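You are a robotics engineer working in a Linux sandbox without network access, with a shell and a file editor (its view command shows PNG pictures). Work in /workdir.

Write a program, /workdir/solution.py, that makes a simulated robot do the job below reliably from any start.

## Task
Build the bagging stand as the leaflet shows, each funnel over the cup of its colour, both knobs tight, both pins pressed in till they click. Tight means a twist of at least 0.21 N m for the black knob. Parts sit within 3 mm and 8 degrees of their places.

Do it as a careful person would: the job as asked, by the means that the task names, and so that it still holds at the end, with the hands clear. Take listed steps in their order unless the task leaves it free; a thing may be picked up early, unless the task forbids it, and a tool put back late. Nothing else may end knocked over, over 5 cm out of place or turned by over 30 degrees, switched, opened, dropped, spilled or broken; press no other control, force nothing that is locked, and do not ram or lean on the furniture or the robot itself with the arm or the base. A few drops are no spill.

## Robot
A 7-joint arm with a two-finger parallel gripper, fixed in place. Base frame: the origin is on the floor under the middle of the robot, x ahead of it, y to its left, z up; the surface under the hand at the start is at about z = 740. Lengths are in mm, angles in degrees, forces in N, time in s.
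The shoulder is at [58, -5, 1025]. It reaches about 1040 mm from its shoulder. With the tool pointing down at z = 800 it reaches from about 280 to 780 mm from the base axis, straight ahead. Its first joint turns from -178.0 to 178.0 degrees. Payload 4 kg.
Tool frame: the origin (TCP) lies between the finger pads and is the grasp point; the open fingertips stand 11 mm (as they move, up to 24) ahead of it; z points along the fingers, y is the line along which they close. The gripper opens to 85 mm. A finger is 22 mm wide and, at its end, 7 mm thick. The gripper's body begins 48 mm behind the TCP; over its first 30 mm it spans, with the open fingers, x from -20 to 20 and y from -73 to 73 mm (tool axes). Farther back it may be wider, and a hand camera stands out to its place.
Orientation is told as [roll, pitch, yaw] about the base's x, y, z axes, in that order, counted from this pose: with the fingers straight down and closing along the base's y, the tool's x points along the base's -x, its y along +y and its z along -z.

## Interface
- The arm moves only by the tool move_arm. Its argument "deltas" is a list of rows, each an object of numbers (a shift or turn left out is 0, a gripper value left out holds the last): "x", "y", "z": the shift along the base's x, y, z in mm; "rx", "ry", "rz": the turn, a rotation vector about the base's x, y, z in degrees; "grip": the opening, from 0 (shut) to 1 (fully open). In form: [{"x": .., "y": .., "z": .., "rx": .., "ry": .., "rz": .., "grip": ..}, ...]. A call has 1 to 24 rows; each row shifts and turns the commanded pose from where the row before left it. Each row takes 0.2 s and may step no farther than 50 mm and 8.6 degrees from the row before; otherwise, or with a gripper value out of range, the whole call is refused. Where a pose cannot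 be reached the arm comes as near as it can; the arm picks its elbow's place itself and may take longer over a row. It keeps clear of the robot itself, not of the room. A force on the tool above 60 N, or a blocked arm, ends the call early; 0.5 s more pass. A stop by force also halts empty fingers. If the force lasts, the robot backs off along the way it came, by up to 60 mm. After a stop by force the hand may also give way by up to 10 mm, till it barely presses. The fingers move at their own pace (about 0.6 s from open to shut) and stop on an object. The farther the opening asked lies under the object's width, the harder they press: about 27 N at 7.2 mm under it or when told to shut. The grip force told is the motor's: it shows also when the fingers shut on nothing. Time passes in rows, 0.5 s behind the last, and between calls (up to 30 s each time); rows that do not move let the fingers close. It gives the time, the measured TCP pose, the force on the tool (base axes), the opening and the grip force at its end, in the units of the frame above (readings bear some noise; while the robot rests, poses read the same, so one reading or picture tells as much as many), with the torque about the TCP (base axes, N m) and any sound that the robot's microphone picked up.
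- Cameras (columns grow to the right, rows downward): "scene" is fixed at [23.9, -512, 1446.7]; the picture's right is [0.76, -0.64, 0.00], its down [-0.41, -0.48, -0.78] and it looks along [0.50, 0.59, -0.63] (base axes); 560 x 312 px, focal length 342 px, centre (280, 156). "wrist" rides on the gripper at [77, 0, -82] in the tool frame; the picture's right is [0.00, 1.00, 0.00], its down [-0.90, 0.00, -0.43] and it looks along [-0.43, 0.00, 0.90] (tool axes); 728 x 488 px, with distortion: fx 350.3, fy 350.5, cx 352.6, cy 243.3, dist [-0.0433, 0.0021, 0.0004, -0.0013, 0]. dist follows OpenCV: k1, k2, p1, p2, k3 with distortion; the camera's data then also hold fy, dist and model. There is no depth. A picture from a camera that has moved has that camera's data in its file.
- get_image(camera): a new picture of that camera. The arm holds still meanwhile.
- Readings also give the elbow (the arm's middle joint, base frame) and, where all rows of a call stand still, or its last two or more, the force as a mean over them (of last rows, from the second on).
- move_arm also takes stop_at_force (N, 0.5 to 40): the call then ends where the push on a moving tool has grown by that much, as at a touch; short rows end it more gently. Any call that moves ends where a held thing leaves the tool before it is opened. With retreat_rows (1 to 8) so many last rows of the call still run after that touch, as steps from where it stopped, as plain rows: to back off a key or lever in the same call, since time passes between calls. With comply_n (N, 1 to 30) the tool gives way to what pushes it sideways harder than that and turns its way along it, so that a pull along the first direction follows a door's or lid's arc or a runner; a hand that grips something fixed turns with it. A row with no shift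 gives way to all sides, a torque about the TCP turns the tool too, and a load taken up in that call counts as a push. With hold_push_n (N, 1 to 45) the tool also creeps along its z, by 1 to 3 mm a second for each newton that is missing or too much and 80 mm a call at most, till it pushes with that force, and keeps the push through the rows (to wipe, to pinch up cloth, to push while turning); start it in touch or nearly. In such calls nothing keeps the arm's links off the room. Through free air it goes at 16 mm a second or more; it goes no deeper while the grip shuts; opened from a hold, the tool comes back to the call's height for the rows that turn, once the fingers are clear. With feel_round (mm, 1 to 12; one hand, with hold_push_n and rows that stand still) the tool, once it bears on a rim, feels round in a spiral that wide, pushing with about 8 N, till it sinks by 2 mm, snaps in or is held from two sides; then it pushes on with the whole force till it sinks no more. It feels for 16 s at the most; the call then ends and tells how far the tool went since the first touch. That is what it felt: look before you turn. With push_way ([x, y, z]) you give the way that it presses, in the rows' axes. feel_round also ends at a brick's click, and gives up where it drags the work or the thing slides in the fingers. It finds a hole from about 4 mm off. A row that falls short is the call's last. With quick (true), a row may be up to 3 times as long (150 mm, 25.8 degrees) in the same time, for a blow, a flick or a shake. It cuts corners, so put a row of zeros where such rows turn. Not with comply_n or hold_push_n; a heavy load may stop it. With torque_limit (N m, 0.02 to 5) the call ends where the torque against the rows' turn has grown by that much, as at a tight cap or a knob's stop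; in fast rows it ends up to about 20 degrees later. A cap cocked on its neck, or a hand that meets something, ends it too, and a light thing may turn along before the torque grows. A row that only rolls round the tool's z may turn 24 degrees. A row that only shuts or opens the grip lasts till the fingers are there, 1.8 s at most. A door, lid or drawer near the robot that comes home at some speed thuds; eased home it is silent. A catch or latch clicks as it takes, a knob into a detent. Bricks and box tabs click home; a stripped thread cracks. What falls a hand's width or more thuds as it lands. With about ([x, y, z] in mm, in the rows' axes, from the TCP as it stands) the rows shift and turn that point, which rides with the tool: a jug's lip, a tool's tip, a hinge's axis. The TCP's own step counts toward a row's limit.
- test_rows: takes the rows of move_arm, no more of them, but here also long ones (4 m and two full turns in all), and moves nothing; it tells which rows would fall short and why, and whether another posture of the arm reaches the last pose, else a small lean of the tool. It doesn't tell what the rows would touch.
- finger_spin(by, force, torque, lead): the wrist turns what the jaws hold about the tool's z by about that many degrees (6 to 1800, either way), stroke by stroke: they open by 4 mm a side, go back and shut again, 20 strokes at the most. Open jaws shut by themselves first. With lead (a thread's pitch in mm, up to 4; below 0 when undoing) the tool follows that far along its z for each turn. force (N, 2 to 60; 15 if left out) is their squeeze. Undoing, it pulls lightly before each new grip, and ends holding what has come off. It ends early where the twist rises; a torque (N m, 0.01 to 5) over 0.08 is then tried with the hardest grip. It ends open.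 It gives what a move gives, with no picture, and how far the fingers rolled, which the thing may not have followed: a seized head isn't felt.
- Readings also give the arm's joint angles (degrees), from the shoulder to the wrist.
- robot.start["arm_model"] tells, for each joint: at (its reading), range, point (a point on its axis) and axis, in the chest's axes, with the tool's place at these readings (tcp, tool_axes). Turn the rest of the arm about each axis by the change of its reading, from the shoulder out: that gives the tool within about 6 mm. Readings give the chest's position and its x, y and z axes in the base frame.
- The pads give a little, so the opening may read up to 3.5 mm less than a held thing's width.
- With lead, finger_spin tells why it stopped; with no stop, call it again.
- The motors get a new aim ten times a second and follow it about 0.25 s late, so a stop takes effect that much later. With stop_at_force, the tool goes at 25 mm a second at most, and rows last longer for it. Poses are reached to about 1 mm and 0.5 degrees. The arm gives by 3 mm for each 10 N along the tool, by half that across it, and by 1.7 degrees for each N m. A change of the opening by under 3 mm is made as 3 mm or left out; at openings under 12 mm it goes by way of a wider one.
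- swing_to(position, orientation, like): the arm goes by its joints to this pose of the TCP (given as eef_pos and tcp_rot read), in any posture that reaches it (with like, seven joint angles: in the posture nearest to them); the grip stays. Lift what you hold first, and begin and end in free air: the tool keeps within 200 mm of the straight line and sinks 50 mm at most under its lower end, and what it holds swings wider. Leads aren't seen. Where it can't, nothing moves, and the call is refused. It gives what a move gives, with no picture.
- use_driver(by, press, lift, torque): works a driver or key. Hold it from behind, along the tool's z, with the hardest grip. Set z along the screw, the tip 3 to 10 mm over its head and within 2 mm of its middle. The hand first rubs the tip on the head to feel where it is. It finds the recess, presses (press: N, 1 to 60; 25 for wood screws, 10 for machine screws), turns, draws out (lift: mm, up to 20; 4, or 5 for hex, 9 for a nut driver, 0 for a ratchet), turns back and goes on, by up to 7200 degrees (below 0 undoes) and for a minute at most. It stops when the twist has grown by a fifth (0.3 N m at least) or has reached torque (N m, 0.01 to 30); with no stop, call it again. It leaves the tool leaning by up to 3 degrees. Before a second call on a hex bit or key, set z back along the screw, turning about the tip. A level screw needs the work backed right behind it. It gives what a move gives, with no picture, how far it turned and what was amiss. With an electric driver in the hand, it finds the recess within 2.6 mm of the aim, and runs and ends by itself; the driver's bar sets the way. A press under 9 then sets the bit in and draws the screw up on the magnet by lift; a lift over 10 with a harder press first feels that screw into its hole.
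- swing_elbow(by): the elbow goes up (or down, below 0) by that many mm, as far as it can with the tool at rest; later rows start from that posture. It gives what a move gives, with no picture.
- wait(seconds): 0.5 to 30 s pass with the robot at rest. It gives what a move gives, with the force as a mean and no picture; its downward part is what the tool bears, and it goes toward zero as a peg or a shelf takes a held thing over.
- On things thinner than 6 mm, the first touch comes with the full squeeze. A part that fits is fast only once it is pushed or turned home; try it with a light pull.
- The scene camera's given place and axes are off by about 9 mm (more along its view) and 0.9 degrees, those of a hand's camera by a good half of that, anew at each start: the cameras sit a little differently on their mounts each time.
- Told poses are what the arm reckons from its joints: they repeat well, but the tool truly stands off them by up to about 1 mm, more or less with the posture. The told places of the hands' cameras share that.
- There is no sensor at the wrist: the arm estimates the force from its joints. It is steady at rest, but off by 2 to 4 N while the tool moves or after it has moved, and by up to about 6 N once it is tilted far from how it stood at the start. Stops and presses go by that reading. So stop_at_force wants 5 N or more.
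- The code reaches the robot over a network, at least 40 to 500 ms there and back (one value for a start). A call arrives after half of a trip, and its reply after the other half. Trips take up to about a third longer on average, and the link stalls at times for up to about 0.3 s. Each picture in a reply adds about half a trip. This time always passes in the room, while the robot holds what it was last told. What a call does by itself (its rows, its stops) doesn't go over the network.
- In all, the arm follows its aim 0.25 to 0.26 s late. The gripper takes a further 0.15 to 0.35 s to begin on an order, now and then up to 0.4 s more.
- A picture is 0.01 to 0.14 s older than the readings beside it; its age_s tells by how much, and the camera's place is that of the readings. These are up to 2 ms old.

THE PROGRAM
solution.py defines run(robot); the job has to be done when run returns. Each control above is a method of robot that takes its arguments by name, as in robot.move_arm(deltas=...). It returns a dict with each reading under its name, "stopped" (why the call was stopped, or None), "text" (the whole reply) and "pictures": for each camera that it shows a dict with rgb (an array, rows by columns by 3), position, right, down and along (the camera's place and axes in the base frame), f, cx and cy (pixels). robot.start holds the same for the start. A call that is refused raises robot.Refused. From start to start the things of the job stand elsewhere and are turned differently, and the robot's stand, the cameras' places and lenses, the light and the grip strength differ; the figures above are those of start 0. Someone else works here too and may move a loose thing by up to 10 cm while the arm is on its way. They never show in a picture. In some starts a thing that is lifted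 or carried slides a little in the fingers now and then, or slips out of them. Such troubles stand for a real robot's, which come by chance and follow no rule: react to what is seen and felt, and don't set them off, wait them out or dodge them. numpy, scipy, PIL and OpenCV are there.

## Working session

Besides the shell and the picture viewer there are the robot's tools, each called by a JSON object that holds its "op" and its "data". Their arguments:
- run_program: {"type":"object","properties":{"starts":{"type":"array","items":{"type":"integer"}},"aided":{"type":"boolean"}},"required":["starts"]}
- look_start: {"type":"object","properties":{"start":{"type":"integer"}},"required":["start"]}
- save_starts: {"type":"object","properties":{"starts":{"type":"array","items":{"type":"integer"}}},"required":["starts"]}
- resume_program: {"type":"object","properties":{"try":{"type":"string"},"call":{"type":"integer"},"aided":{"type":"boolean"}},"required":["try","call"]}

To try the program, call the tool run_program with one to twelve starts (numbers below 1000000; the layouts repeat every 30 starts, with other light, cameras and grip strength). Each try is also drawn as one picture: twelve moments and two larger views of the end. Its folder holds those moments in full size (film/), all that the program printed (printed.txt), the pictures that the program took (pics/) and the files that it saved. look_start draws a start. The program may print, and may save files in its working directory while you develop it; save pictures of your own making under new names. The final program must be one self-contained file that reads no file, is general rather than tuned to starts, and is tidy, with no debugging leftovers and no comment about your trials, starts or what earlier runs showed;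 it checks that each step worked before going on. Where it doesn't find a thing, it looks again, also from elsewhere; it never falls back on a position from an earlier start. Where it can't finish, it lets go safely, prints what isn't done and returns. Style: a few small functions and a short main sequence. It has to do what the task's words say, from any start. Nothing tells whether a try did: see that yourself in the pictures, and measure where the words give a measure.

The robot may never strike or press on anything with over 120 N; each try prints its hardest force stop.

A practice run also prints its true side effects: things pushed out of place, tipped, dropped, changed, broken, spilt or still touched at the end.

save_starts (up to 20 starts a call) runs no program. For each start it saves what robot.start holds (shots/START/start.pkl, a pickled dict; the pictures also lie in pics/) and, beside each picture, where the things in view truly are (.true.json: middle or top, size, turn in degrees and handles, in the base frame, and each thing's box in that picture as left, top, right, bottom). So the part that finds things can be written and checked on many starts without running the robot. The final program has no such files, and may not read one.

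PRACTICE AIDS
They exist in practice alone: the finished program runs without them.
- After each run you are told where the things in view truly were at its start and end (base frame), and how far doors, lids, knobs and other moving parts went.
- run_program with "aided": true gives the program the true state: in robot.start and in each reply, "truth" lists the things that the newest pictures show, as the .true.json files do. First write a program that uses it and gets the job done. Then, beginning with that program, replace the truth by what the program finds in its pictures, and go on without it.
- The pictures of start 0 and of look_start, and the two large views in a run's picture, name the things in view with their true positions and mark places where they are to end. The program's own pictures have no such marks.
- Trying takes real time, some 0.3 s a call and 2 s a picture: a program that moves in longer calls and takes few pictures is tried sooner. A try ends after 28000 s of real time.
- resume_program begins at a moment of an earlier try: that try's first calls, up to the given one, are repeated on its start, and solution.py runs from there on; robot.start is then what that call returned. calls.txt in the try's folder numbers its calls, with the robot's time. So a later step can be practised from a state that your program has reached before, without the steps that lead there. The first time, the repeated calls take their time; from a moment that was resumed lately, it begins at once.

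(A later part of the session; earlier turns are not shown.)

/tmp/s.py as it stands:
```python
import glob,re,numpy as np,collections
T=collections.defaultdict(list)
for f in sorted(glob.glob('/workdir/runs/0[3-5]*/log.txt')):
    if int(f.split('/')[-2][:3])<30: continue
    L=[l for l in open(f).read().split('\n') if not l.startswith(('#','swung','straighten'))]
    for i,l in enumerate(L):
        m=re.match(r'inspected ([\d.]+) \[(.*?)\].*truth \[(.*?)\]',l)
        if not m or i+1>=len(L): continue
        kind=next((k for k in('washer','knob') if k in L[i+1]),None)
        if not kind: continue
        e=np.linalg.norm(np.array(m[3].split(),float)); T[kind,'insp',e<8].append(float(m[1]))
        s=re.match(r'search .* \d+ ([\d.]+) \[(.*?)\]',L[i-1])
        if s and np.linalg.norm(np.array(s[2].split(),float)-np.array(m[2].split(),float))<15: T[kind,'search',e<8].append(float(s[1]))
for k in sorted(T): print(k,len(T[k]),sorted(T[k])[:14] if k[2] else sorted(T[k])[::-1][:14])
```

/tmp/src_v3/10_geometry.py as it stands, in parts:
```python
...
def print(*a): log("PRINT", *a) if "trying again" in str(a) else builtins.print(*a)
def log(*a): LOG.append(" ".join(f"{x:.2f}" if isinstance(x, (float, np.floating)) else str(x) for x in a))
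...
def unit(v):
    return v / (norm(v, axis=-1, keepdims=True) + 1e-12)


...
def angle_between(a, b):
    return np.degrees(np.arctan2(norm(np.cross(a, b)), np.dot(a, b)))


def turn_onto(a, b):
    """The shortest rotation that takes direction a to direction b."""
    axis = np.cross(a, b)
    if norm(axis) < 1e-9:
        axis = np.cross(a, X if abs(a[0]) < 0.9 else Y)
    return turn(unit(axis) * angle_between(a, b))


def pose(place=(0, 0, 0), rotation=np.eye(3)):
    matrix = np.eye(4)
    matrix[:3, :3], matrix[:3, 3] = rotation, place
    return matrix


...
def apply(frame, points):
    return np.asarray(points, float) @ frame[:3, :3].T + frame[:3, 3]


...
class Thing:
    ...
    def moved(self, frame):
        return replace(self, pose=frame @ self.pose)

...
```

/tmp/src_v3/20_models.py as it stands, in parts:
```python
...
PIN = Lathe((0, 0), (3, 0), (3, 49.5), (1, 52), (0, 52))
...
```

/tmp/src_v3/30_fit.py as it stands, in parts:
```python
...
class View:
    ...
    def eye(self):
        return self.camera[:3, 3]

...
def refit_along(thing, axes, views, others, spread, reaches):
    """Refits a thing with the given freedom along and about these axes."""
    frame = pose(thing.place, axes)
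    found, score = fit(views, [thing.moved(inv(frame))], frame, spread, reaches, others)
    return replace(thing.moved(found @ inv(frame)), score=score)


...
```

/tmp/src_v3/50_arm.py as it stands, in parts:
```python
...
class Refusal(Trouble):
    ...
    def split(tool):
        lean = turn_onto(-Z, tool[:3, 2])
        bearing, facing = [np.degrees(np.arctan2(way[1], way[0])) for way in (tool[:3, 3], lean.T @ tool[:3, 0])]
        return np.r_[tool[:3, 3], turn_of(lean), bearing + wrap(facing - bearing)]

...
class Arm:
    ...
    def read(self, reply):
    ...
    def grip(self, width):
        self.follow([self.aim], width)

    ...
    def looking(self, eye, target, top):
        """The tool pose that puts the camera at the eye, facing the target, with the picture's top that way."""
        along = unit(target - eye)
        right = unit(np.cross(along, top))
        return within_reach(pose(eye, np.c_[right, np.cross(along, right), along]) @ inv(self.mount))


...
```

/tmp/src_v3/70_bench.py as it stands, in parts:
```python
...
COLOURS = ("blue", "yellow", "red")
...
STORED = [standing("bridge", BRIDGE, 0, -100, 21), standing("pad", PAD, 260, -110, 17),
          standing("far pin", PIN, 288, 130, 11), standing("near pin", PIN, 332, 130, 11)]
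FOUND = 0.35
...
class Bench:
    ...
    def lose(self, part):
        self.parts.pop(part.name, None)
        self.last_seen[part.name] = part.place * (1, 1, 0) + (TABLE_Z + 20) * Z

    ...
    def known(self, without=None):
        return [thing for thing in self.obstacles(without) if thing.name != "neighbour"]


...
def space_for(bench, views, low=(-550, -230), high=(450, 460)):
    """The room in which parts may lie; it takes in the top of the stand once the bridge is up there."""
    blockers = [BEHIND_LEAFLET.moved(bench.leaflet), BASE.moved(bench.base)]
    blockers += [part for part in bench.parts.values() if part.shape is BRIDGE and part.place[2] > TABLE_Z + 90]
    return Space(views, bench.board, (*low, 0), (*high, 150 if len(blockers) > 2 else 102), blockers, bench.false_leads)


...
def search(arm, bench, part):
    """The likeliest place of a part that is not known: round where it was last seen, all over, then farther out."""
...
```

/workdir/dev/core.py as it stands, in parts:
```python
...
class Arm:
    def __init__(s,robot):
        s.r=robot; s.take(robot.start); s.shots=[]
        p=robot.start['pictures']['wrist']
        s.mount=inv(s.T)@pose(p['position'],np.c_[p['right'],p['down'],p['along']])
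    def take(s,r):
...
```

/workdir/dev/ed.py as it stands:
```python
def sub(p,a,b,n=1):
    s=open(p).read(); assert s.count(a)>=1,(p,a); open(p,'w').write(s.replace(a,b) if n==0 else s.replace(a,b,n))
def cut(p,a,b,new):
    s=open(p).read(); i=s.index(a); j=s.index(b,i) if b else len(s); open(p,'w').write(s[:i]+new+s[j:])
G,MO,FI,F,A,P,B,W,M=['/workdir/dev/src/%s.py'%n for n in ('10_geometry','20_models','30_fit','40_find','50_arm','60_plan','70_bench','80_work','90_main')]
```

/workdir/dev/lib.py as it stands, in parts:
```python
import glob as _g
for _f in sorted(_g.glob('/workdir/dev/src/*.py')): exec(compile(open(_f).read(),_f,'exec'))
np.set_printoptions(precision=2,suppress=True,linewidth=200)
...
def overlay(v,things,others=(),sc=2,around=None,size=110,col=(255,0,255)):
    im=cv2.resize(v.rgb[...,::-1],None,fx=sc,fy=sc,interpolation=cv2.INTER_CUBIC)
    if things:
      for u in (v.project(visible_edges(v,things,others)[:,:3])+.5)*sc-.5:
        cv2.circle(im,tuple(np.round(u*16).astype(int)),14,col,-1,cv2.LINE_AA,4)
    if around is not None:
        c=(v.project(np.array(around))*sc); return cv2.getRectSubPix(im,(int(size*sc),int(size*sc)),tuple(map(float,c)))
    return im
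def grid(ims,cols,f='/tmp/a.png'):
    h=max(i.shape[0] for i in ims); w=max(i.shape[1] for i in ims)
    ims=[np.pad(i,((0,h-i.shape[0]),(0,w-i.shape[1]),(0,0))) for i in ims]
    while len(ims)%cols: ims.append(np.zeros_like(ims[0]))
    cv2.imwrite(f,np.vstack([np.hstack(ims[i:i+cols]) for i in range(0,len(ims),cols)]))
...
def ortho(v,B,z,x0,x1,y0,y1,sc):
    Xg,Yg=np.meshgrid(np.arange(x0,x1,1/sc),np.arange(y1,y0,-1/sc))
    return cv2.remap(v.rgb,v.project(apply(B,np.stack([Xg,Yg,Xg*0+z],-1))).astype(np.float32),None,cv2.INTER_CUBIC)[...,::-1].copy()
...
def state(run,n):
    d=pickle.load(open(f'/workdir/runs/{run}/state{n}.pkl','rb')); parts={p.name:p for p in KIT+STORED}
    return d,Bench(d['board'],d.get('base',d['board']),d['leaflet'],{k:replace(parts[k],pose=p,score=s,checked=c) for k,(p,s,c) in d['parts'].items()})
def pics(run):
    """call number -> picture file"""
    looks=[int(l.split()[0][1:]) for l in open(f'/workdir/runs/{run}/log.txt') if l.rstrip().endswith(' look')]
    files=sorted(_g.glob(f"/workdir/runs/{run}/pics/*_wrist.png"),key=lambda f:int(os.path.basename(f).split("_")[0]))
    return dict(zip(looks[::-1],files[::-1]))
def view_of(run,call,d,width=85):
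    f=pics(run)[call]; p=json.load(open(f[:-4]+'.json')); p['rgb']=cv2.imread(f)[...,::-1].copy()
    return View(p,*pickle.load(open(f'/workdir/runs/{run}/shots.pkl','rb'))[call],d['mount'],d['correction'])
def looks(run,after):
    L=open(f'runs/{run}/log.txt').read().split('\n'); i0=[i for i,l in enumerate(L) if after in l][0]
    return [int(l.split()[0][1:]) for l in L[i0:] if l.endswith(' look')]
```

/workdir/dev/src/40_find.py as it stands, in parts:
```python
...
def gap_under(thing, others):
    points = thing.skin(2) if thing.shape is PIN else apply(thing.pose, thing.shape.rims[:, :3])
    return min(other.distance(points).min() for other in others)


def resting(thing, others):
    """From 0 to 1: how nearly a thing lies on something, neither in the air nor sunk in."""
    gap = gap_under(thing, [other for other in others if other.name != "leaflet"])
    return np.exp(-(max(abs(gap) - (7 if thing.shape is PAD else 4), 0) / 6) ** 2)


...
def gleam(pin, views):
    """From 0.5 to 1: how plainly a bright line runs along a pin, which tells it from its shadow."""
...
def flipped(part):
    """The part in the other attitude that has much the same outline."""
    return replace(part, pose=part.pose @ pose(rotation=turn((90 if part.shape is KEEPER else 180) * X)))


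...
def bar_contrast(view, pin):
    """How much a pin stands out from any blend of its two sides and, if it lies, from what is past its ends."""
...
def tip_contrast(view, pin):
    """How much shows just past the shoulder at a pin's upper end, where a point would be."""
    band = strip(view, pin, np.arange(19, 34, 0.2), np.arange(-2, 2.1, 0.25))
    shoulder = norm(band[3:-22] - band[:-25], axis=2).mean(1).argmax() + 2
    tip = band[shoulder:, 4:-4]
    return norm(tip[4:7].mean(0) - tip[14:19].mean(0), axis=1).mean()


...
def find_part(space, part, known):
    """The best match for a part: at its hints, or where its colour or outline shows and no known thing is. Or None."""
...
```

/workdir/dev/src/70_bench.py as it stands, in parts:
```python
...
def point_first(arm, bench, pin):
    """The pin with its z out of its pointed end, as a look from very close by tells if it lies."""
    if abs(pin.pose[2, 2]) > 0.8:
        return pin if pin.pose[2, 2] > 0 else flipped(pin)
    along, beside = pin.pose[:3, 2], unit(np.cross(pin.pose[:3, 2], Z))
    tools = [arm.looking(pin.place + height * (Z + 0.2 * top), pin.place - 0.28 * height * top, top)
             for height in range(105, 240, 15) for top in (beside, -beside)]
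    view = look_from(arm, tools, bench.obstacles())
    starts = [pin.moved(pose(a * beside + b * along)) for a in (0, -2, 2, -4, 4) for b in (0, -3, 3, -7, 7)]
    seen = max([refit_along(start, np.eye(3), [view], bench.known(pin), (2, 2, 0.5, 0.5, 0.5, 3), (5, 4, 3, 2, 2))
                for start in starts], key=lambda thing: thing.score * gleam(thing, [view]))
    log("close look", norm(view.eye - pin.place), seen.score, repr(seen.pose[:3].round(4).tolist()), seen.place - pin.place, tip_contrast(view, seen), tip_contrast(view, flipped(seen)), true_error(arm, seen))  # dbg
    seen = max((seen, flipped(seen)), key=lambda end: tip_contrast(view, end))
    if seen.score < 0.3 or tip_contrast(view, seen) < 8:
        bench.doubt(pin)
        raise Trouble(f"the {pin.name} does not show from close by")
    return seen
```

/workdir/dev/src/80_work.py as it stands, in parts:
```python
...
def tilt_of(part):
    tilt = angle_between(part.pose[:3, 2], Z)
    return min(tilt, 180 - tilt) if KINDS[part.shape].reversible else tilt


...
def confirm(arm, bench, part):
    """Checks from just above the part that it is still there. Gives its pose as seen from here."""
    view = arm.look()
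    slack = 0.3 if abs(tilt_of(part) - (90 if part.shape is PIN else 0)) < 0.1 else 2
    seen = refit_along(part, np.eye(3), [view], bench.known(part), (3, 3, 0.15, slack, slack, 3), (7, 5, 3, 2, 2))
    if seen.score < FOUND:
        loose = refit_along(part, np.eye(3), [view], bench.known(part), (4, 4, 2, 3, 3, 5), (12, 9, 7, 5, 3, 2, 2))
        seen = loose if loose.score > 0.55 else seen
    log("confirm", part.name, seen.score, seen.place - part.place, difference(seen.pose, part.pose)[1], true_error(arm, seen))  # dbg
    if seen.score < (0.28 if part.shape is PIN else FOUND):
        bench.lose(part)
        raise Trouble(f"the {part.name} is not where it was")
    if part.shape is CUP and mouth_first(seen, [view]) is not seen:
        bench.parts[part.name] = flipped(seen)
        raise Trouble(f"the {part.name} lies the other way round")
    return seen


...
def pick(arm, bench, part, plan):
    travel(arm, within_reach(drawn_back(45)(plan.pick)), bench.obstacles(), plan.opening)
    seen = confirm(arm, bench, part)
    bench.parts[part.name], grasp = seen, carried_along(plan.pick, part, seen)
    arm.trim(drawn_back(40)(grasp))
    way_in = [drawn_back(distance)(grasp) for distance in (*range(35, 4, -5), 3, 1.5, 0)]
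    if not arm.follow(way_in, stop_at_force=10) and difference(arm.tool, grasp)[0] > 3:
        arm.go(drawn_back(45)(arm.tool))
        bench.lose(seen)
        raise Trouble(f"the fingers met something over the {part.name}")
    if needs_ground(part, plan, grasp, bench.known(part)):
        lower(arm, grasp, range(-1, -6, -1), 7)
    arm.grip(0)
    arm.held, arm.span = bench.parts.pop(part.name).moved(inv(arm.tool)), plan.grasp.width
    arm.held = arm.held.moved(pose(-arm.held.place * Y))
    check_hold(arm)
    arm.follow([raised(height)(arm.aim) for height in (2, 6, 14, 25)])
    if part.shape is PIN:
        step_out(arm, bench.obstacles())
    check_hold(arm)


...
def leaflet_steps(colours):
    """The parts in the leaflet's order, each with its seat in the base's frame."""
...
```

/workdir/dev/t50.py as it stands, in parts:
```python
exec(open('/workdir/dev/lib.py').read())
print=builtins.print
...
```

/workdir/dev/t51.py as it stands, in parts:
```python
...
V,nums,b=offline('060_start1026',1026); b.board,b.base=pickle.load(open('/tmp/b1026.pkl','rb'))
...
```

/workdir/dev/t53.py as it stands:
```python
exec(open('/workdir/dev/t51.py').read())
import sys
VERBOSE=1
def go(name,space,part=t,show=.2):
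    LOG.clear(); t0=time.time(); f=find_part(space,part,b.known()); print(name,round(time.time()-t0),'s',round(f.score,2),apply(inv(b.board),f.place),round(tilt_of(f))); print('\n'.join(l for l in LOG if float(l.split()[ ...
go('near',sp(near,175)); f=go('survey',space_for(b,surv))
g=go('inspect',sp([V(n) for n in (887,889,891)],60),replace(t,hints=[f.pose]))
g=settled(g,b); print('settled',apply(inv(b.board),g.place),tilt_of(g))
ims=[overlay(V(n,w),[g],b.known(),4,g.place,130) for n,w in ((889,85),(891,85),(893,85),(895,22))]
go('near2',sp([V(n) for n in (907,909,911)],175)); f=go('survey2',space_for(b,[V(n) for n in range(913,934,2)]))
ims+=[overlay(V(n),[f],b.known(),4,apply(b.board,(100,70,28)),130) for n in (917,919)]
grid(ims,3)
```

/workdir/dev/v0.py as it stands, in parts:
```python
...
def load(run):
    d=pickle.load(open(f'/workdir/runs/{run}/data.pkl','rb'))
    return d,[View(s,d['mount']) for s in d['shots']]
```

{"op": "run_program", "data": {"starts": [64,211,305,320], "aided": true}}

```text
start 64: the program ran to its end; ended at 808 s after 309 calls; force stops 0; side effects: none; picture: runs/062_start64/film.png
truly, at the start (base frame, mm): funnel bridge middle [233.0, 346.0, 765.0], turned -45.0 degrees; blue catch cup middle [40.0, 485.0, 775.0], turned 88.0 degrees; blue stand funnel middle [207.0, 826.0, 761.0], turned 82.0 degrees; yellow catch cup middle [259.0, 734.0, 766.0], turned -94.0 degrees; yellow stand funnel middle [-22.0, 697.0, 761.0], turned 37.0 degrees; red catch cup middle [-30.0, 559.0, 775.0], turned 125.0 degrees; red stand funnel middle [106.0, 696.0, 780.0], turned -77.0 degrees; spacer tube middle [532.0, 409.0, 784.0], turned 133.0 degrees; thick washer middle [542.0, 290.0, 753.0], turned -69.0 degrees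; spacer tube middle [650.0, 367.0, 775.0], turned -153.0 degrees; thick washer middle [592.0, 385.0, 744.0], turned 7.0 degrees; bag pad middle [410.0, 156.0, 762.0], turned -45.0 degrees; brass keeper bar middle [585.0, 223.0, 755.0], turned 59.0 degrees; black knob middle [680.0, 284.0, 752.0], turned -160.0 degrees; black knob middle [576.0, 148.0, 752.0], turned -169.0 degrees; bag pin middle [600.0, 305.0, 777.0], turned -45.0 degrees
truly, at the end (base frame, mm): funnel bridge middle [233.0, 347.0, 765.0], turned -45.0 degrees; blue catch cup middle [40.0, 485.0, 775.0], turned 88.0 degrees; blue stand funnel middle [207.0, 826.0, 761.0], turned 82.0 degrees; yellow catch cup middle [259.0, 734.0, 766.0], turned -94.0 degrees; yellow stand funnel middle [-22.0, 697.0, 761.0], turned 37.0 degrees; red catch cup middle [-30.0, 559.0, 775.0], turned 125.0 degrees; red stand funnel middle [106.0, 696.0, 780.0], turned -77.0 degrees; spacer tube middle [532.0, 409.0, 784.0], turned 133.0 degrees; thick washer middle [542.0, 290.0, 753.0], turned -69.0 degrees; spacer tube middle [650.0, 367.0, 775.0], turned -153.0 degrees; thick washer middle [592.0, 385.0, 744.0], turned 7.0 degrees; bag pad middle [410.0, 156.0, 762.0], turned -45.0 degrees; brass keeper bar middle [585.0, 223.0, 755.0], turned 59.0 degrees; black knob middle [680.0, 284.0, 752.0], turned -160.0 degrees; black knob middle [576.0, 148.0, 752.0], turned -169.0 degrees; bag pin middle [280.0, 479.0, 779.0], turned 29.0 degrees
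the near pin could not be fitted

start 211: the program ran to its end; ended at 650 s after 284 calls; force stops 0; side effects: none; picture: runs/062_start211/film.png
truly, at the start (base frame, mm): funnel bridge middle [410.0, 30.0, 765.0], turned -90.0 degrees; blue catch cup middle [540.0, 235.0, 777.0], turned -90.0 degrees; blue stand funnel middle [707.0, 380.0, 770.0], turned -32.0 degrees; yellow catch cup middle [630.0, 235.0, 777.0], turned -90.0 degrees; yellow stand funnel middle [484.0, 375.0, 779.0], turned -51.0 degrees; red catch cup middle [385.0, 249.0, 775.0], turned -23.0 degrees; red stand funnel middle [361.0, 373.0, 779.0], turned -74.0 degrees; spacer tube middle [795.0, -203.0, 775.0], turned -17.0 degrees; thick washer middle [675.0, -341.0, 749.0], turned -65.0 degrees; spacer tube middle [855.0, -230.0, 775.0], turned 146.0 degrees; thick washer middle [745.0, -225.0, 744.0], turned -64.0 degrees; bag pad middle [400.0, -230.0, 762.0], turned -90.0 degrees; brass keeper bar middle [585.0, -352.0, 752.0], turned -8.0 degrees; black knob middle [584.0, -247.0, 758.0], turned -44.0 degrees; black knob middle [528.0, -354.0, 752.0], turned -134.0 degrees; bag pin middle [640.0, -258.0, 777.0], turned -90.0 degrees
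truly, at the end (base frame, mm): funnel bridge middle [410.0, 30.0, 765.0], turned -90.0 degrees; blue catch cup middle [540.0, 235.0, 777.0], turned -90.0 degrees; blue stand funnel middle [707.0, 380.0, 770.0], turned -32.0 degrees; yellow catch cup middle [630.0, 235.0, 777.0], turned -90.0 degrees; yellow stand funnel middle [484.0, 375.0, 779.0], turned -51.0 degrees; red catch cup middle [385.0, 249.0, 775.0], turned -23.0 degrees; red stand funnel middle [361.0, 373.0, 779.0], turned -74.0 degrees; bag pad middle [400.0, -230.0, 762.0], turned -90.0 degrees; brass keeper bar middle [585.0, -352.0, 752.0], turned -8.0 degrees; black knob middle [584.0, -247.0, 758.0], turned -44.0 degrees; black knob middle [528.0, -354.0, 752.0], turned -134.0 degrees; bag pin middle [537.0, 90.0, 779.0], turned -45.0 degrees; bag pin middle [507.0, 91.0, 779.0], turned -29.0 degrees; bagging stand work board middle [510.0, 30.0, 755.0], turned -90.0 degrees; stand base middle [565.0, 30.0, 806.0], turned -90.0 degrees; bagging stand leaflet middle [814.0, 40.0, 873.0], turned -89.0 degrees

start 305: the program ran to its end; ended at 634 s after 292 calls; force stops 0; side effects: none; picture: runs/062_start305/film.png
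truly, at the start (base frame, mm): funnel bridge middle [269.0, 311.0, 765.0], turned -45.0 degrees; blue catch cup middle [83.0, 447.0, 775.0], turned -76.0 degrees; blue stand funnel middle [243.0, 730.0, 770.0], turned 166.0 degrees; yellow catch cup middle [279.0, 612.0, 777.0], turned -45.0 degrees; yellow stand funnel middle [18.0, 630.0, 761.0], turned 140.0 degrees; red catch cup middle [117.0, 680.0, 775.0], turned 19.0 degrees; red stand funnel middle [19.0, 549.0, 779.0], turned -98.0 degrees; spacer tube middle [634.0, 328.0, 775.0], turned 29.0 degrees; thick washer middle [523.0, 297.0, 753.0], turned -45.0 degrees; spacer tube middle [602.0, 367.0, 775.0], turned 146.0 degrees; thick washer middle [663.0, 202.0, 753.0], turned -136.0 degrees; bag pad middle [445.0, 120.0, 762.0], turned -45.0 degrees; brass keeper bar middle [622.0, 146.0, 755.0], turned -176.0 degrees; black knob middle [574.0, 256.0, 758.0], turned -85.0 degrees; black knob middle [491.0, 189.0, 758.0], turned 158.0 degrees; bag pin middle [635.0, 270.0, 777.0], turned -45.0 degrees
truly, at the end (base frame, mm): funnel bridge middle [269.0, 311.0, 765.0], turned -45.0 degrees; blue catch cup middle [83.0, 447.0, 775.0], turned -76.0 degrees; blue stand funnel middle [243.0, 730.0, 770.0], turned 166.0 degrees; yellow catch cup middle [279.0, 612.0, 777.0], turned -45.0 degrees; yellow stand funnel middle [18.0, 630.0, 761.0], turned 140.0 degrees; red catch cup middle [117.0, 680.0, 775.0], turned 19.0 degrees; red stand funnel middle [19.0, 549.0, 779.0], turned -98.0 degrees; spacer tube middle [634.0, 328.0, 775.0], turned 29.0 degrees; thick washer middle [523.0, 297.0, 753.0], turned -45.0 degrees; spacer tube middle [602.0, 367.0, 775.0], turned 146.0 degrees; thick washer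 middle [663.0, 202.0, 753.0], turned -136.0 degrees; bag pad middle [445.0, 120.0, 762.0], turned -45.0 degrees; brass keeper bar middle [622.0, 146.0, 755.0], turned -176.0 degrees; black knob middle [575.0, 256.0, 758.0], turned -85.0 degrees; black knob middle [491.0, 189.0, 758.0], turned 158.0 degrees; bag pin middle [294.0, 422.0, 779.0], turned 18.0 degrees
the far pin could not be fitted

start 320: the program ran to its end; ended at 603 s after 247 calls; force stops 0; side effects: none; picture: runs/062_start320/film.png
truly, at the start (base frame, mm): funnel bridge middle [360.0, 330.0, 765.0], turned -90.0 degrees; blue catch cup middle [490.0, 535.0, 777.0], turned -90.0 degrees; blue stand funnel middle [666.0, 638.0, 761.0], turned -98.0 degrees; yellow catch cup middle [580.0, 535.0, 777.0], turned -90.0 degrees; yellow stand funnel middle [416.0, 682.0, 779.0], turned -172.0 degrees; red catch cup middle [327.0, 549.0, 775.0], turned 32.0 degrees; red stand funnel middle [334.0, 651.0, 779.0], turned -89.0 degrees; spacer tube middle [660.0, 88.0, 749.0], turned -97.0 degrees; thick washer middle [624.0, 231.0, 750.0], turned 21.0 degrees; spacer tube middle [772.0, 14.0, 775.0], turned -122.0 degrees; thick washer middle [558.0, 28.0, 753.0], turned -62.0 degrees; bag pad middle [350.0, 70.0, 762.0], turned -90.0 degrees; brass keeper bar middle [484.0, -46.0, 753.0], turned -131.0 degrees; black knob middle [683.0, 56.0, 749.0], turned 0.0 degrees; black knob middle [417.0, 0.0, 758.0], turned 175.0 degrees; bag pin middle [590.0, 42.0, 777.0], turned -90.0 degrees
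truly, at the end (base frame, mm): funnel bridge middle [360.0, 330.0, 765.0], turned -90.0 degrees; blue catch cup middle [490.0, 535.0, 777.0], turned -90.0 degrees; blue stand funnel middle [666.0, 638.0, 761.0], turned -98.0 degrees; yellow catch cup middle [580.0, 535.0, 777.0], turned -90.0 degrees; yellow stand funnel middle [416.0, 682.0, 779.0], turned -172.0 degrees; red catch cup middle [327.0, 549.0, 775.0], turned 32.0 degrees; red stand funnel middle [334.0, 651.0, 779.0], turned -89.0 degrees; spacer tube middle [660.0, 88.0, 749.0], turned -97.0 degrees; spacer tube middle [772.0, 14.0, 775.0], turned -122.0 degrees; thick washer middle [558.0, 28.0, 753.0], turned -62.0 degrees; bag pad middle [350.0, 70.0, 762.0], turned -90.0 degrees; brass keeper bar middle [484.0, -46.0, 753.0], turned -131.0 degrees; black knob middle [683.0, 56.0, 749.0], turned 0.0 degrees; black knob middle [417.0, 0.0, 758.0], turned 175.0 degrees; bag pin middle [487.0, 390.0, 779.0], turned 32.0 degrees; bag pin middle [454.0, 391.0, 779.0], turned 60.0 degrees
```

```bash
cd /workdir; for s in 64 211 305 320; do echo "--- $s"; sed -n '/DROP leaned/,$p' runs/062_start$s/log.txt | grep -E "^(DROP|search|inspected|close look|plan|TROUBLE|seated|Trace|step out [1-9]|drag)" | sed -E 's/\[\[.*\]\]//; s/ +/ /g; s/([0-9]\.[0-9][0-9]?)[0-9]+ /\1 /g; s/([0-9]{2})\.[0-9]*/\1/g; s/leans//; s/\[ /[/g' | cut -c1-110; done
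```

```text
--- 64
DROP leaned 0
search far pin 3 0.6 [154 87 21]
inspected 0.6 [153 88 21] 114 | truth [0.8 -0.7 -0.1] tilt 116
close look 120 0.8 [0.8 -1.6 -1.74] 6.4 23 | truth [-0. 1. 0.7] tilt 116
plan far pin False 8.3 22  26 15
step out 12 30
inspected 0.4 [129 23 27] 92 | truth [1.8 0.6 -0.2] tilt 90
plan far pin False 7.0 22  24 24
inspected 0.5 [133 21 28] 90 | truth [2.6 0.6 -1.1] tilt 90
plan far pin True 6.5 22  55 35
TROUBLE the far pin does not click and is taken to be upside down 
plan far pin False 14 22  55 35
inspected 0.4 [134 -5.8 25] 101 | truth [1. 0.1 2.1] tilt 90
plan far pin False 7.6 22  35 24
inspected 0.4 [134 23 26] 95 | truth [-0.3 0.4 1.4] tilt 90
plan far pin True 6.3 22  55 35
seated? far pin 0.6 [0.4 -0.0 0.16] 0.2 | truth [-1. -1.1 0.2] tilt 1
plan near pin True 0.0 22  0.0 0.00
DROP near pin [495 340 901]
TROUBLE dropped on purpose 
search near pin 3 0.4 [253 131 30]
inspected 0.5 [197 99 10] 94 | truth [-234 129 29 ] tilt 1
close look 152 0.6 [-6.1 -4.6 -0. ] 3.9 4.3 | truth [-228 134 27 ] tilt 1
TROUBLE the near pin does not show from close by 
search near pin 3 0.4 [218 154 11]
inspected 0.4 [263 141 24] 91 | truth [-310 146 14] tilt 1
close look 107 0.3 [1.7 3.7 -0.03] 2.9 53 | truth [-312 143 9. ] tilt 1
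plan near pin False 6.4 22  1.1 0.00
TROUBLE the near pin is not in the fingers 
search near pin 3 0.4 [332 127 23]
inspected 0.4 [331 74 9.41] 92 | truth [-311 242 29] tilt 1
close look 106 0.2 [-7.7 3.3 0.1 ] 2.3 2.5 | truth [-303 238 27] tilt 1
TROUBLE the near pin does not show from close by 
search near pin 3 0.4 [139 101 49 ]
inspected 0.3 [112 157 40] 4.5 | truth [-214 28 -1.4] tilt 1
TROUBLE the near pin is not where it seemed to be 
search near pin 3 0.5 [331 127 35]
inspected 0.5 [330 129 20] 165 | truth [-349 203 18] tilt 1
plan near pin True 1.7 22  3.3 12
TROUBLE the near pin is not where it was 
search near pin 3 0.4 [292 153 35]
inspected 0.3 [231 154 24] 178 | truth [-297 115 15 ] tilt 1
plan near pin True 0.7 22  12 12
TROUBLE the near pin is not where it was 
--- 211
DROP leaned 1
search far pin 3 0.5 [61 -39 21]
inspected 0.4 [61 -39 21] 63 | truth [-0.7 1.5 0.1] tilt 65
close look 107 0.3 [0.2 1.8 -0.06] 9.0 11 | truth [-0.9 -0.3 -0.5] tilt 65
plan far pin False 8.5 22  14 12
inspected 0.6 [133 -5.3 27] 91 | truth [0.2 -0.1 0.1] tilt 90
plan far pin True 6.5 22  55 35
TROUBLE the far pin does not click and is taken to be upside down 
plan far pin False 15 22  55 35
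TROUBLE the far pin is not in the fingers 
search far pin 3 0.3 [99 -30 30]
inspected 0.2 [140 -90 25] 167 | truth [115 200 13] tilt 176
TROUBLE the far pin is not where it seemed to be 
search far pin 3 0.2 [185 -112 16 ]
search far pin 11 0.6 [-59 25 40]
inspected 0.5 [-59 25 30] 2.8 | truth [-0.1 0.6 8.9] tilt 176
TROUBLE the far pin does not click and is taken to be upside down 
plan far pin False 15 22  45 45
inspected 0.6 [134 -5.1 28] 88 | truth [0.8 -0. -0.3] tilt 90
plan far pin True 6.2 22  55 35
seated? far pin 0.7 [0.5 -0.4 0.2 ] 0.4 | truth [-1. 0.1 0.4] tilt 1
plan near pin True 0.0 22  0.0 0.00
DROP near pin [638 -301 837]
TROUBLE dropped on purpose 
search near pin 3 0.6 [331 130 37]
inspected 0.6 [331 128 37 ] 1.4 | truth [0.1 -0.2 0.4] tilt 0
plan near pin True 0.7 22  12 12
seated? near pin 0.5 [-0.6 -0.2 0.22] 0.0 | truth [2.1 1. 1.2] tilt 3
--- 305
DROP leaned 0
search far pin 3 0.5 [154 88 23]
inspected 0.6 [155 88 25] 117 | truth [-0.9 0.8 -2.8] tilt 116
close look 99 0.7 [-0.5 -1.3 -1.34] 7.5 3.5 | truth [-0.3 2.1 1.3] tilt 116
TROUBLE the far pin does not show from close by 
search far pin 3 0.5 [154 87 20]
search far pin 11 0.5 [-91 -72 43 ]
inspected 0.5 [-118 -29 23] 173 
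plan far pin True 0.7 22  12 12
TROUBLE the far pin is not where it was 
search far pin 3 0.1 [-180 -64 17]
search far pin 11 0.4 [91 -33 48]
inspected 0.3 [117 -28 24] 174 | truth [108 56 -2. ] tilt 116
plan far pin True 1.1 22  12 12
TROUBLE the far pin is not where it was 
search far pin 3 0.4 [255 -74 27]
inspected 0.3 [302 -79 18] 175 | truth [13 223 3.6] tilt 116
TROUBLE the far pin is not where it seemed to be 
search far pin 3 0.4 [213 -79 26]
inspected 0.3 [255 -79 21] 174 | truth [47 190 0.3] tilt 116
TROUBLE the far pin is not where it seemed to be 
search far pin 3 0.5 [154 88 22]
search far pin 11 0.5 [-86 -73 29]
inspected 0.3 [-108 -29 24] 173 
plan far pin True 1.3 22  12 12
TROUBLE the far pin is not where it was 
search far pin 3 0.2 [-1.6 -28 21]
search far pin 11 0.5 [286 128 39]
inspected 0.4 [286 129 26] 14 | truth [-122 64 -4.7] tilt 116
plan far pin True 1.6 22  14 0.00
TROUBLE the far pin is not where it was 
plan near pin True 0.0 22  0.0 0.00
DROP near pin [395 370 876]
TROUBLE dropped on purpose 
search near pin 3 0.8 [47 32 52]
inspected 0.8 [47 31 50] 0.3 | truth [115 -35 -28] tilt 116
plan near pin True 0.7 22  12 12
seated? near pin 0.4 [-0.2 -0.6 0.08] 0.0 | truth [0.4 1.9 0.6] tilt 3
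--- 320
DROP leaned 0
search far pin 3 0.3 [-0.2 154 24]
inspected 0.2 [25 158 5.62] 88 | truth [-70 -127 16] tilt 117
TROUBLE the far pin is not where it seemed to be 
search far pin 3 0.4 [149 85 34]
inspected 0.6 [154 88 21] 119 | truth [-0.8 1.3 -0. ] tilt 117
close look 106 0.7 [-0.5 -0.3 -0.72] 7.3 47 | truth [-0.2 1.6 0.1] tilt 117
plan far pin False 7.2 22  14 12
step out 24 60
inspected 0.6 [133 -5.9 27 ] 85 | truth [-0.7 0.5 -0.7] tilt 90
plan far pin True 6.5 22  45 45
TROUBLE the far pin does not click and is taken to be upside down 
plan far pin False 14 22  55 35
inspected 0.7 [133 -6.5 28] 93 | truth [-0.2 0.5 0.5] tilt 90
plan far pin True 6.5 22  45 45
seated? far pin 0.8 [-0.0 -0.1 -0.07] 0.1 | truth [-0.4 -0. 0.8] tilt 0
plan near pin True 0.0 22  0.0 0.00
DROP near pin [565 69 901]
TROUBLE dropped on purpose 
search near pin 3 0.4 [124 156 8.43]
inspected 0.5 [123 99 54] 1.9 | truth [-73 183 -14] tilt 0
TROUBLE found no way to take the near pin 
search near pin 3 0.5 [331 129 28]
inspected 0.9 [260 105 36] 0.6 | truth [-79 320 3.] tilt 0
plan near pin True 0.8 22  0.0 0.00
seated? near pin 0.8 [-0.8 0.0 -0.23] 0.1 | truth [-2.3 0.7 -0.3] tilt 2
```

```bash
cd /workdir && cat > dev/t54.py <<'E'
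import sys,re
src=open('/workdir/dev/lib.py').read()
if len(sys.argv)>2: src=src.replace('/workdir/dev/src',sys.argv[2])
exec(src); print=builtins.print
run='062_start'+sys.argv[1]
d,b=state(run,0); steps=leaflet_steps(COLOURS)
for part,seat in steps[5:6]+steps[10:13]: b.parts["ghost "+part.name]=replace(part,name="ghost",pose=b.base@seat)
L=open(f'runs/{run}/log.txt').read().split('\n'); seen=[]; count=0
for l in L:
    if l.endswith(' look'): seen.append(int(l.split()[0][1:]))
    if l.startswith('seated? far'): b.parts['far pin']=replace(steps[13][0],pose=b.base@steps[13][1])
    m=re.match(r'search (\w+ pin) (\d+)',l)
    if m and count<7:
        count+=1
        name,n=m[1],int(m[2]); b.parts.pop(name,None); t,seat=[x for x in steps if x[0].name==name][0]
        t=replace(t,hints=[b.board@t.pose,b.base@seat]); V=[view_of(run,c,d) for c in seen[-n:]]
        if n<=5:
            rays=[(v.eye,v.camera[:3,2]) for v in V[:3]]; Am=sum(np.eye(3)-np.outer(a,a) for e,a in rays); spot=np.linalg.solve(Am,sum((np.eye(3)-np.outer(a,a))@e for e,a in rays))
            mid=apply(inv(b.board),spot)[:2]; space=space_for(b,V,mid-175,mid+175)
        else: space=space_for(b,V)
        f=find_part(space,t,b.known()); print(run[9:],name,n,round(float(f.score),2),apply(inv(b.board),f.place).round(),round(tilt_of(f)),flush=True)
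E
cat > /tmp/e.py <<'E'
exec(open('/workdir/dev/ed.py').read())
sub(F,'''    gap = gap_under(thing, [other for other in others if other.name != "leaflet"])
''','''    supports = [other for other in others if other.name != "leaflet"]
    gap = gap_under(thing, supports)
    if thing.shape is PIN and gap < -3:
        gap = -3 - next((lift for lift in range(1, 20, 2) if gap_under(thing.moved(pose(lift * Z)), supports) > -3), 20)
''')
sub(B,'''    along, beside = pin.pose[:3, 2], unit(np.cross(pin.pose[:3, 2], Z))
    tools = [arm.looking(pin.place + height * (Z + 0.2 * top), pin.place - 0.28 * height * top, top)
''','''    along, beside = pin.pose[:3, 2], unit(np.cross(pin.pose[:3, 2], Z))
    tools = [arm.looking(pin.place + height * (np.cross(beside, along) + 0.2 * top), pin.place - 0.28 * height * top, top)
''')
sub(W,'''    if seen.score < (0.28 if part.shape is PIN else FOUND):
        bench.lose(part)
''','''    if seen.score < (0.28 if part.shape is PIN else FOUND):
        (bench.doubt if part.shape is PIN else bench.lose)(part)
''')
sub(W,'''    arm.grip(0)
    arm.held, arm.span = bench''','''    arm.grip(0)
    if part.shape is PIN and arm.width < 1.5:
        bench.false_leads.append(part.place)
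    arm.held, arm.span = bench''')
E
python /tmp/e.py; (python dev/t54.py 305 > /tmp/o1; python dev/t54.py 320 >> /tmp/o1; python dev/t54.py 211 >> /tmp/o1) & (python dev/t54.py 64 > /tmp/o2; python dev/t54.py 64 /tmp/src_v3 > /tmp/o3); wait; cat /tmp/o1 /tmp/o2; echo v3; cat /tmp/o3
```

```text
305 far pin 3 0.55 [154.  88.  24.] 117
305 far pin 3 0.57 [154.  88.  21.] 111
305 far pin 11 0.51 [-92. -73.  44.] 178
305 far pin 3 0.04 [ 59. -30.  23.] 160
305 far pin 11 0.42 [160.  85.  24.] 104
305 far pin 3 0.59 [154.  88.  24.] 60
305 far pin 3 0.59 [154.  88.  23.] 59
320 far pin 3 0.35 [ 38. 154.  33.] 17
320 far pin 3 0.42 [148.  87.  32.] 7
320 near pin 3 0.18 [277. 144.  42.] 176
320 near pin 3 0.17 [101. 150.  45.] 5
211 far pin 3 0.53 [ 61. -39.  22.] 63
211 far pin 3 0.09 [ 187. -108.   29.] 91
211 far pin 3 0.05 [101. -30.  24.] 177
211 far pin 11 0.69 [-60.  26.  40.] 4
211 near pin 3 0.61 [331. 131.  37.] 4
64 far pin 3 0.59 [154.  88.  21.] 120
64 near pin 3 0.53 [197. 105.  11.] 96
64 near pin 3 0.55 [197. 105.  13.] 94
64 near pin 3 0.96 [196. 102.  10.] 85
64 near pin 3 0.81 [199. 102.  13.] 92
64 near pin 3 0.62 [196. 102.   9.] 91
64 near pin 3 0.4 [292. 155.  37.] 6
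v3
64 far pin 3 0.32 [286. 136.  24.] 15
64 near pin 3 0.46 [199. 114.  12.] 91
64 near pin 3 0.55 [197. 105.  13.] 94
64 near pin 3 0.96 [196. 102.  10.] 85
64 near pin 3 0.54 [332. 128.  42.] 173
64 near pin 3 0.62 [196. 102.   9.] 91
64 near pin 3 0.57 [331. 130.  22.] 175
```

```bash
cd /workdir && cat > dev/t55.py <<'E'
exec(open('/workdir/dev/lib.py').read()); print=builtins.print
run='062_start64'; d,b=state(run,0); C=looks(run,'DROP near pin')
ims=[ortho(view_of(run,c,d),b.board,12,130,380,20,200,1.6) for c in C[:3]+C[14:17]]
ims+=[cv2.resize(view_of(run,C[6],d).rgb[...,::-1],None,fx=.55,fy=.55)]
for r in ('062_start64','062_start305','062_start320','062_start211'):
    d,b=state(r,0); L=open(f'runs/{r}/log.txt').read().split('\n'); i=[k for k,l in enumerate(L) if l.startswith('close look')][0]
    c=[int(l.split()[0][1:]) for l in L[:i] if l.endswith(' look')][-1]; ims.append(view_of(r,c,d).rgb[20:308,160:560,::-1])
grid(ims,4)
E
python dev/t55.py
```

```text
(no output)
```

View /tmp/a.png

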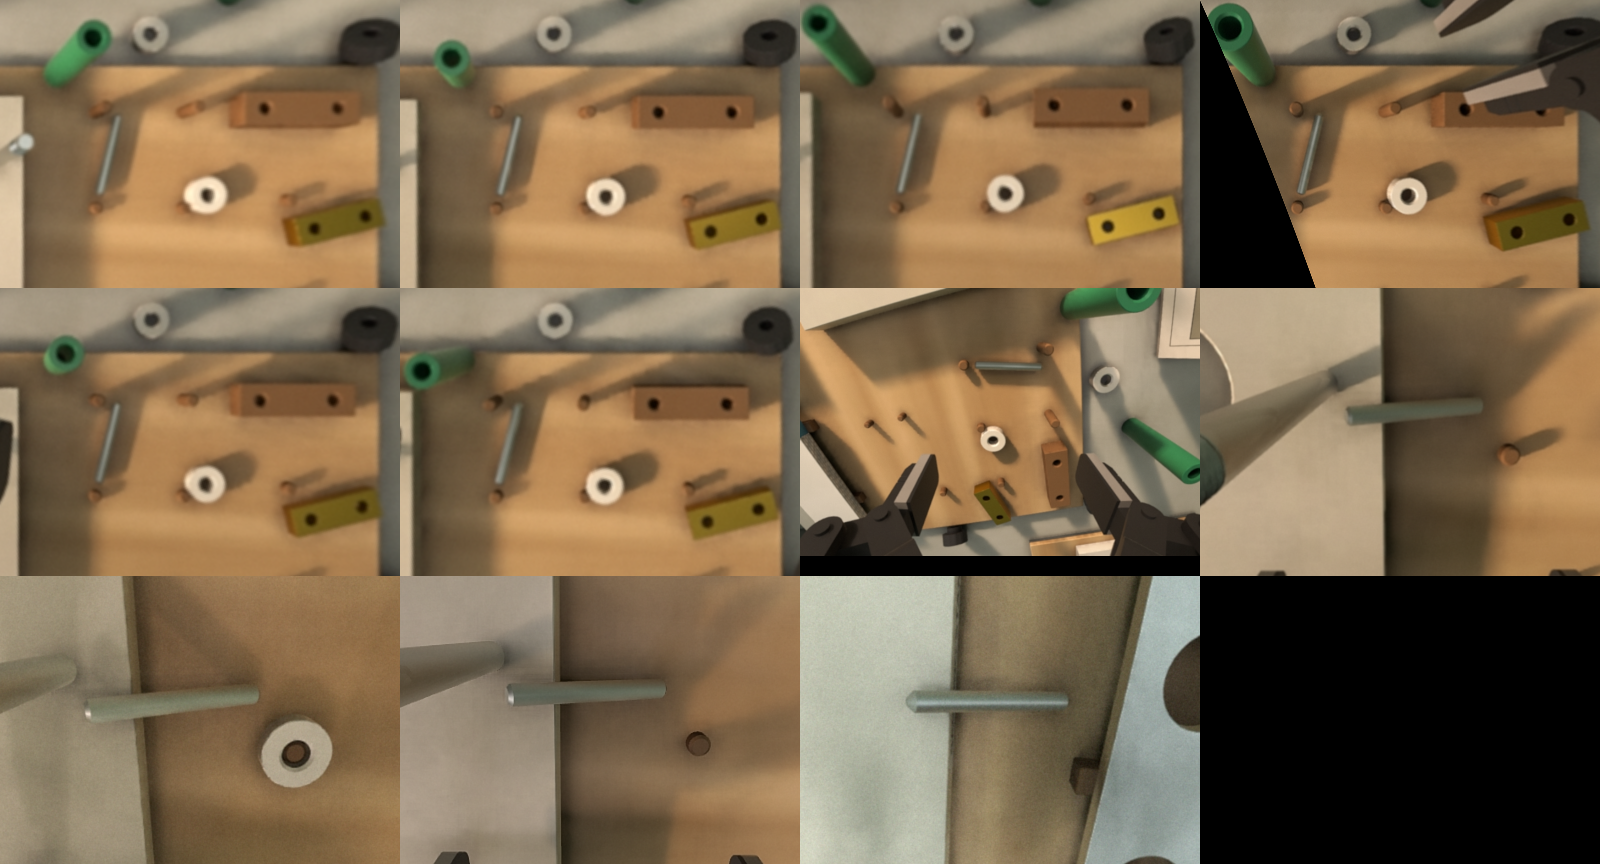

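```bash
cd /workdir && cat > dev/t56.py <<'E'
exec(open('/workdir/dev/t51.py').read())
import re
ims=[]
def rep(tag,view,seen,known):
    print(len(ims),tag,apply(inv(b.board),seen.place).round(),'score %.2f tips %.0f %.0f bar %.3f gleam %.2f'%(seen.score,tip_contrast(view,seen),tip_contrast(view,flipped(seen)),bar_contrast(view,seen),gleam(seen,[view])))
    ims.append(overlay(view,[seen],[],1,seen.place,260))
for n in nums:
    if n<514: continue
    p=json.load(open(f'runs/060_start1026/pics/{n:03d}_wrist.json'))
    if abs(angle_between(np.array(p['along']),-Z)-25.6)<1.2 and p['position'][2]<960 and abs(p['right'][2])<.02:
        view=V(n); top=unit(-view.camera[:3,1]*(1,1,0)); h=max(k for k in range(105,240,15) if view.eye[2]-k>740 or k==105)
        along=np.cross(Z,top); pin=replace(t,pose=pose(view.eye-h*(Z+.2*top),turn_onto(Z,along)))
        starts=[pin.moved(pose(a*top+c*along)) for a in (0,-2,2,-4,4) for c in (0,-3,3,-7,7)]
        seen=max([refit_along(s,np.eye(3),[view],b.known(),(2,2,.5,.5,.5,3),(5,4,3,2,2)) for s in starts],key=lambda x:x.score*gleam(x,[view]))
        rep(n,view,seen,b.known())
for r in ('062_start64','062_start305','062_start320','062_start211'):
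    d,b=state(r,0); L=open(f'runs/{r}/log.txt').read().split('\n')
    for i,l in enumerate(L):
        if l.startswith('close look'):
            c=[int(x.split()[0][1:]) for x in L[:i] if x.endswith(' look')][-1]
            rep(r,view_of(r,c,d),replace(t,pose=np.r_[eval(re.search(r'\[\[.*\]\]',l)[0]),[[0,0,0,1]]],score=float(l.split()[3])),[])
grid(ims,6)
E
python dev/t56.py
```

```text
true 0.4975336521720229 [157.15  89.93  14.03] 56.65779897840808 -4.493131388484692
0 749 [-526.    5.   12.] score 0.01 tips 3 2 bar 0.001 gleam 0.55
1 893 [154.  85.   0.] score 0.00 tips 38 3 bar 0.173 gleam 1.00
2 1013 [-475.   50.   12.] score 0.01 tips 3 5 bar 0.002 gleam 0.56
3 1047 [-508.   18.   15.] score 0.01 tips 4 7 bar 0.002 gleam 0.52
4 1135 [-492.   40.    6.] score 0.01 tips 7 2 bar 0.002 gleam 0.51
5 1163 [-479.   62.    1.] score 0.01 tips 4 3 bar 0.002 gleam 0.54
6 062_start64 [156.  88.  21.] score 0.82 tips 6 23 bar 0.113 gleam 1.00
7 062_start64 [196.  93.  12.] score 0.62 tips 4 4 bar 0.203 gleam 1.00
8 062_start64 [261. 147.  30.] score 0.34 tips 3 54 bar 0.119 gleam 1.00
9 062_start64 [323.  73.  11.] score 0.27 tips 2 3 bar 0.071 gleam 1.00
10 062_start305 [156.  87.  21.] score 0.74 tips 8 4 bar 0.114 gleam 1.00
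11 062_start320 [155.  88.  22.] score 0.70 tips 7 47 bar 0.156 gleam 1.00
12 062_start211 [ 60. -39.  22.] score 0.37 tips 9 12 bar 0.138 gleam 1.00
```

View /tmp/a.png

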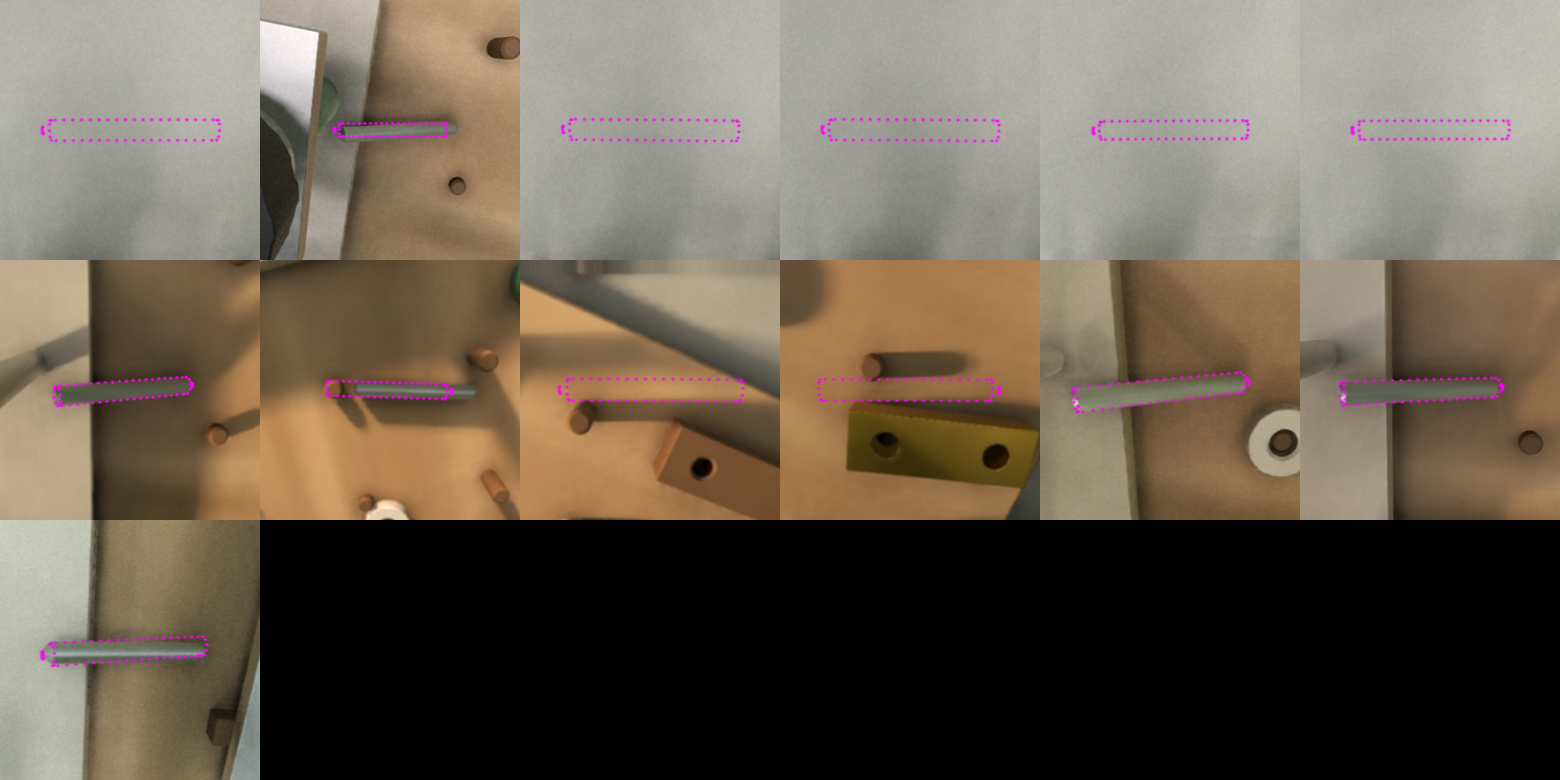

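```bash
cd /workdir && cat > /tmp/e.py <<'E'
exec(open('/workdir/dev/ed.py').read())
sub(B,'''key=lambda thing: thing.score * gleam(thing, [view]))''','''key=lambda thing: thing.score * gleam(thing, [view]) * bar_contrast(view, thing) ** 0.5)''')
sub(B,'''    if seen.score < 0.3 or tip_contrast(view, seen) < 8:''','''    if seen.score < (0.3 if tip_contrast(view, seen) > 8 else 0.55):''')
E
python /tmp/e.py; cat > dev/t57.py <<'E'
exec(open('/workdir/dev/lib.py').read()); print=builtins.print
import re
t=STORED[2]
for r in ('062_start64','062_start305','062_start320','062_start211'):
    d,b=state(r,0); L=open(f'runs/{r}/log.txt').read().split('\n')
    for i,l in enumerate(L):
        if l.startswith('close look'):
            c=[int(x.split()[0][1:]) for x in L[:i] if x.endswith(' look')][-1]; view=view_of(r,c,d)
            old=replace(t,pose=np.r_[eval(re.search(r'\[\[.*\]\]',l)[0]),[[0,0,0,1]]]); mv=np.array(re.search(r'\]\] \[(.*?)\]',l)[1].split(),float)
            pin=old.moved(pose(-mv)); along,beside=pin.pose[:3,2],unit(np.cross(pin.pose[:3,2],Z))
            starts=[pin.moved(pose(a*beside+c*along)) for a in (0,-2,2,-4,4) for c in (0,-3,3,-7,7)]
            seen=max([refit_along(s,np.eye(3),[view],b.known(pin),(2,2,.5,.5,.5,3),(5,4,3,2,2)) for s in starts],key=lambda x:x.score*gleam(x,[view])*bar_contrast(view,x)**.5)
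            print(r,apply(inv(b.board),seen.place).round(),seen.place-old.place,'%.2f tips %.0f %.0f'%(seen.score,tip_contrast(view,seen),tip_contrast(view,flipped(seen))), np.cross(beside,along))
E
python dev/t57.py & python dev/t53.py | grep -v spot; wait
```

```text
062_start64 [160.  88.  19.] [ 3.3  -3.13 -1.53] 0.65 tips 7 72 [ 0.31 -0.31  0.9 ]
062_start64 [199. 104.  12.] [9.76 5.93 0.21] 0.66 tips 8 14 [-0. -0.  1.]
062_start64 [261. 147.  30.] [ 0.14 -0.05  0.  ] 0.32 tips 3 54 [ 0. -0.  1.]
062_start64 [329.  75.  11.] [ 5.71 -2.66  0.01] 0.29 tips 4 4 [ 0. -0.  1.]
062_start305 [156.  87.  21.] [ 0.02 -0.    0.08] 0.74 tips 8 4 [ 0.31 -0.31  0.9 ]
062_start320 [161.  88.  19.] [ 0.09 -6.38 -2.58] 0.57 tips 9 1 [ 0.   -0.45  0.9 ]
062_start211 [ 60. -42.  21.] [-2.64 -0.24 -1.44] 0.30 tips 9 12 [-0.44 -0.03  0.9 ]
true 0.4975336521720229 [157.15  89.93  14.03] 56.65779897840808 -4.493131388484692
near 7 s 0.25 [-73.4  213.7    8.71] 92
survey 16 s 0.59 [157.88  92.5   22.48] 65
inspect 7 s 0.62 [158.46  91.63  23.05] 115
settled [158.46  91.63  20.97] 112.00000000007918
near2 7 s 0.09 [74.36 67.59 63.61] 175

survey2 17 s 0.49 [116.92  81.81  28.39] 90
```

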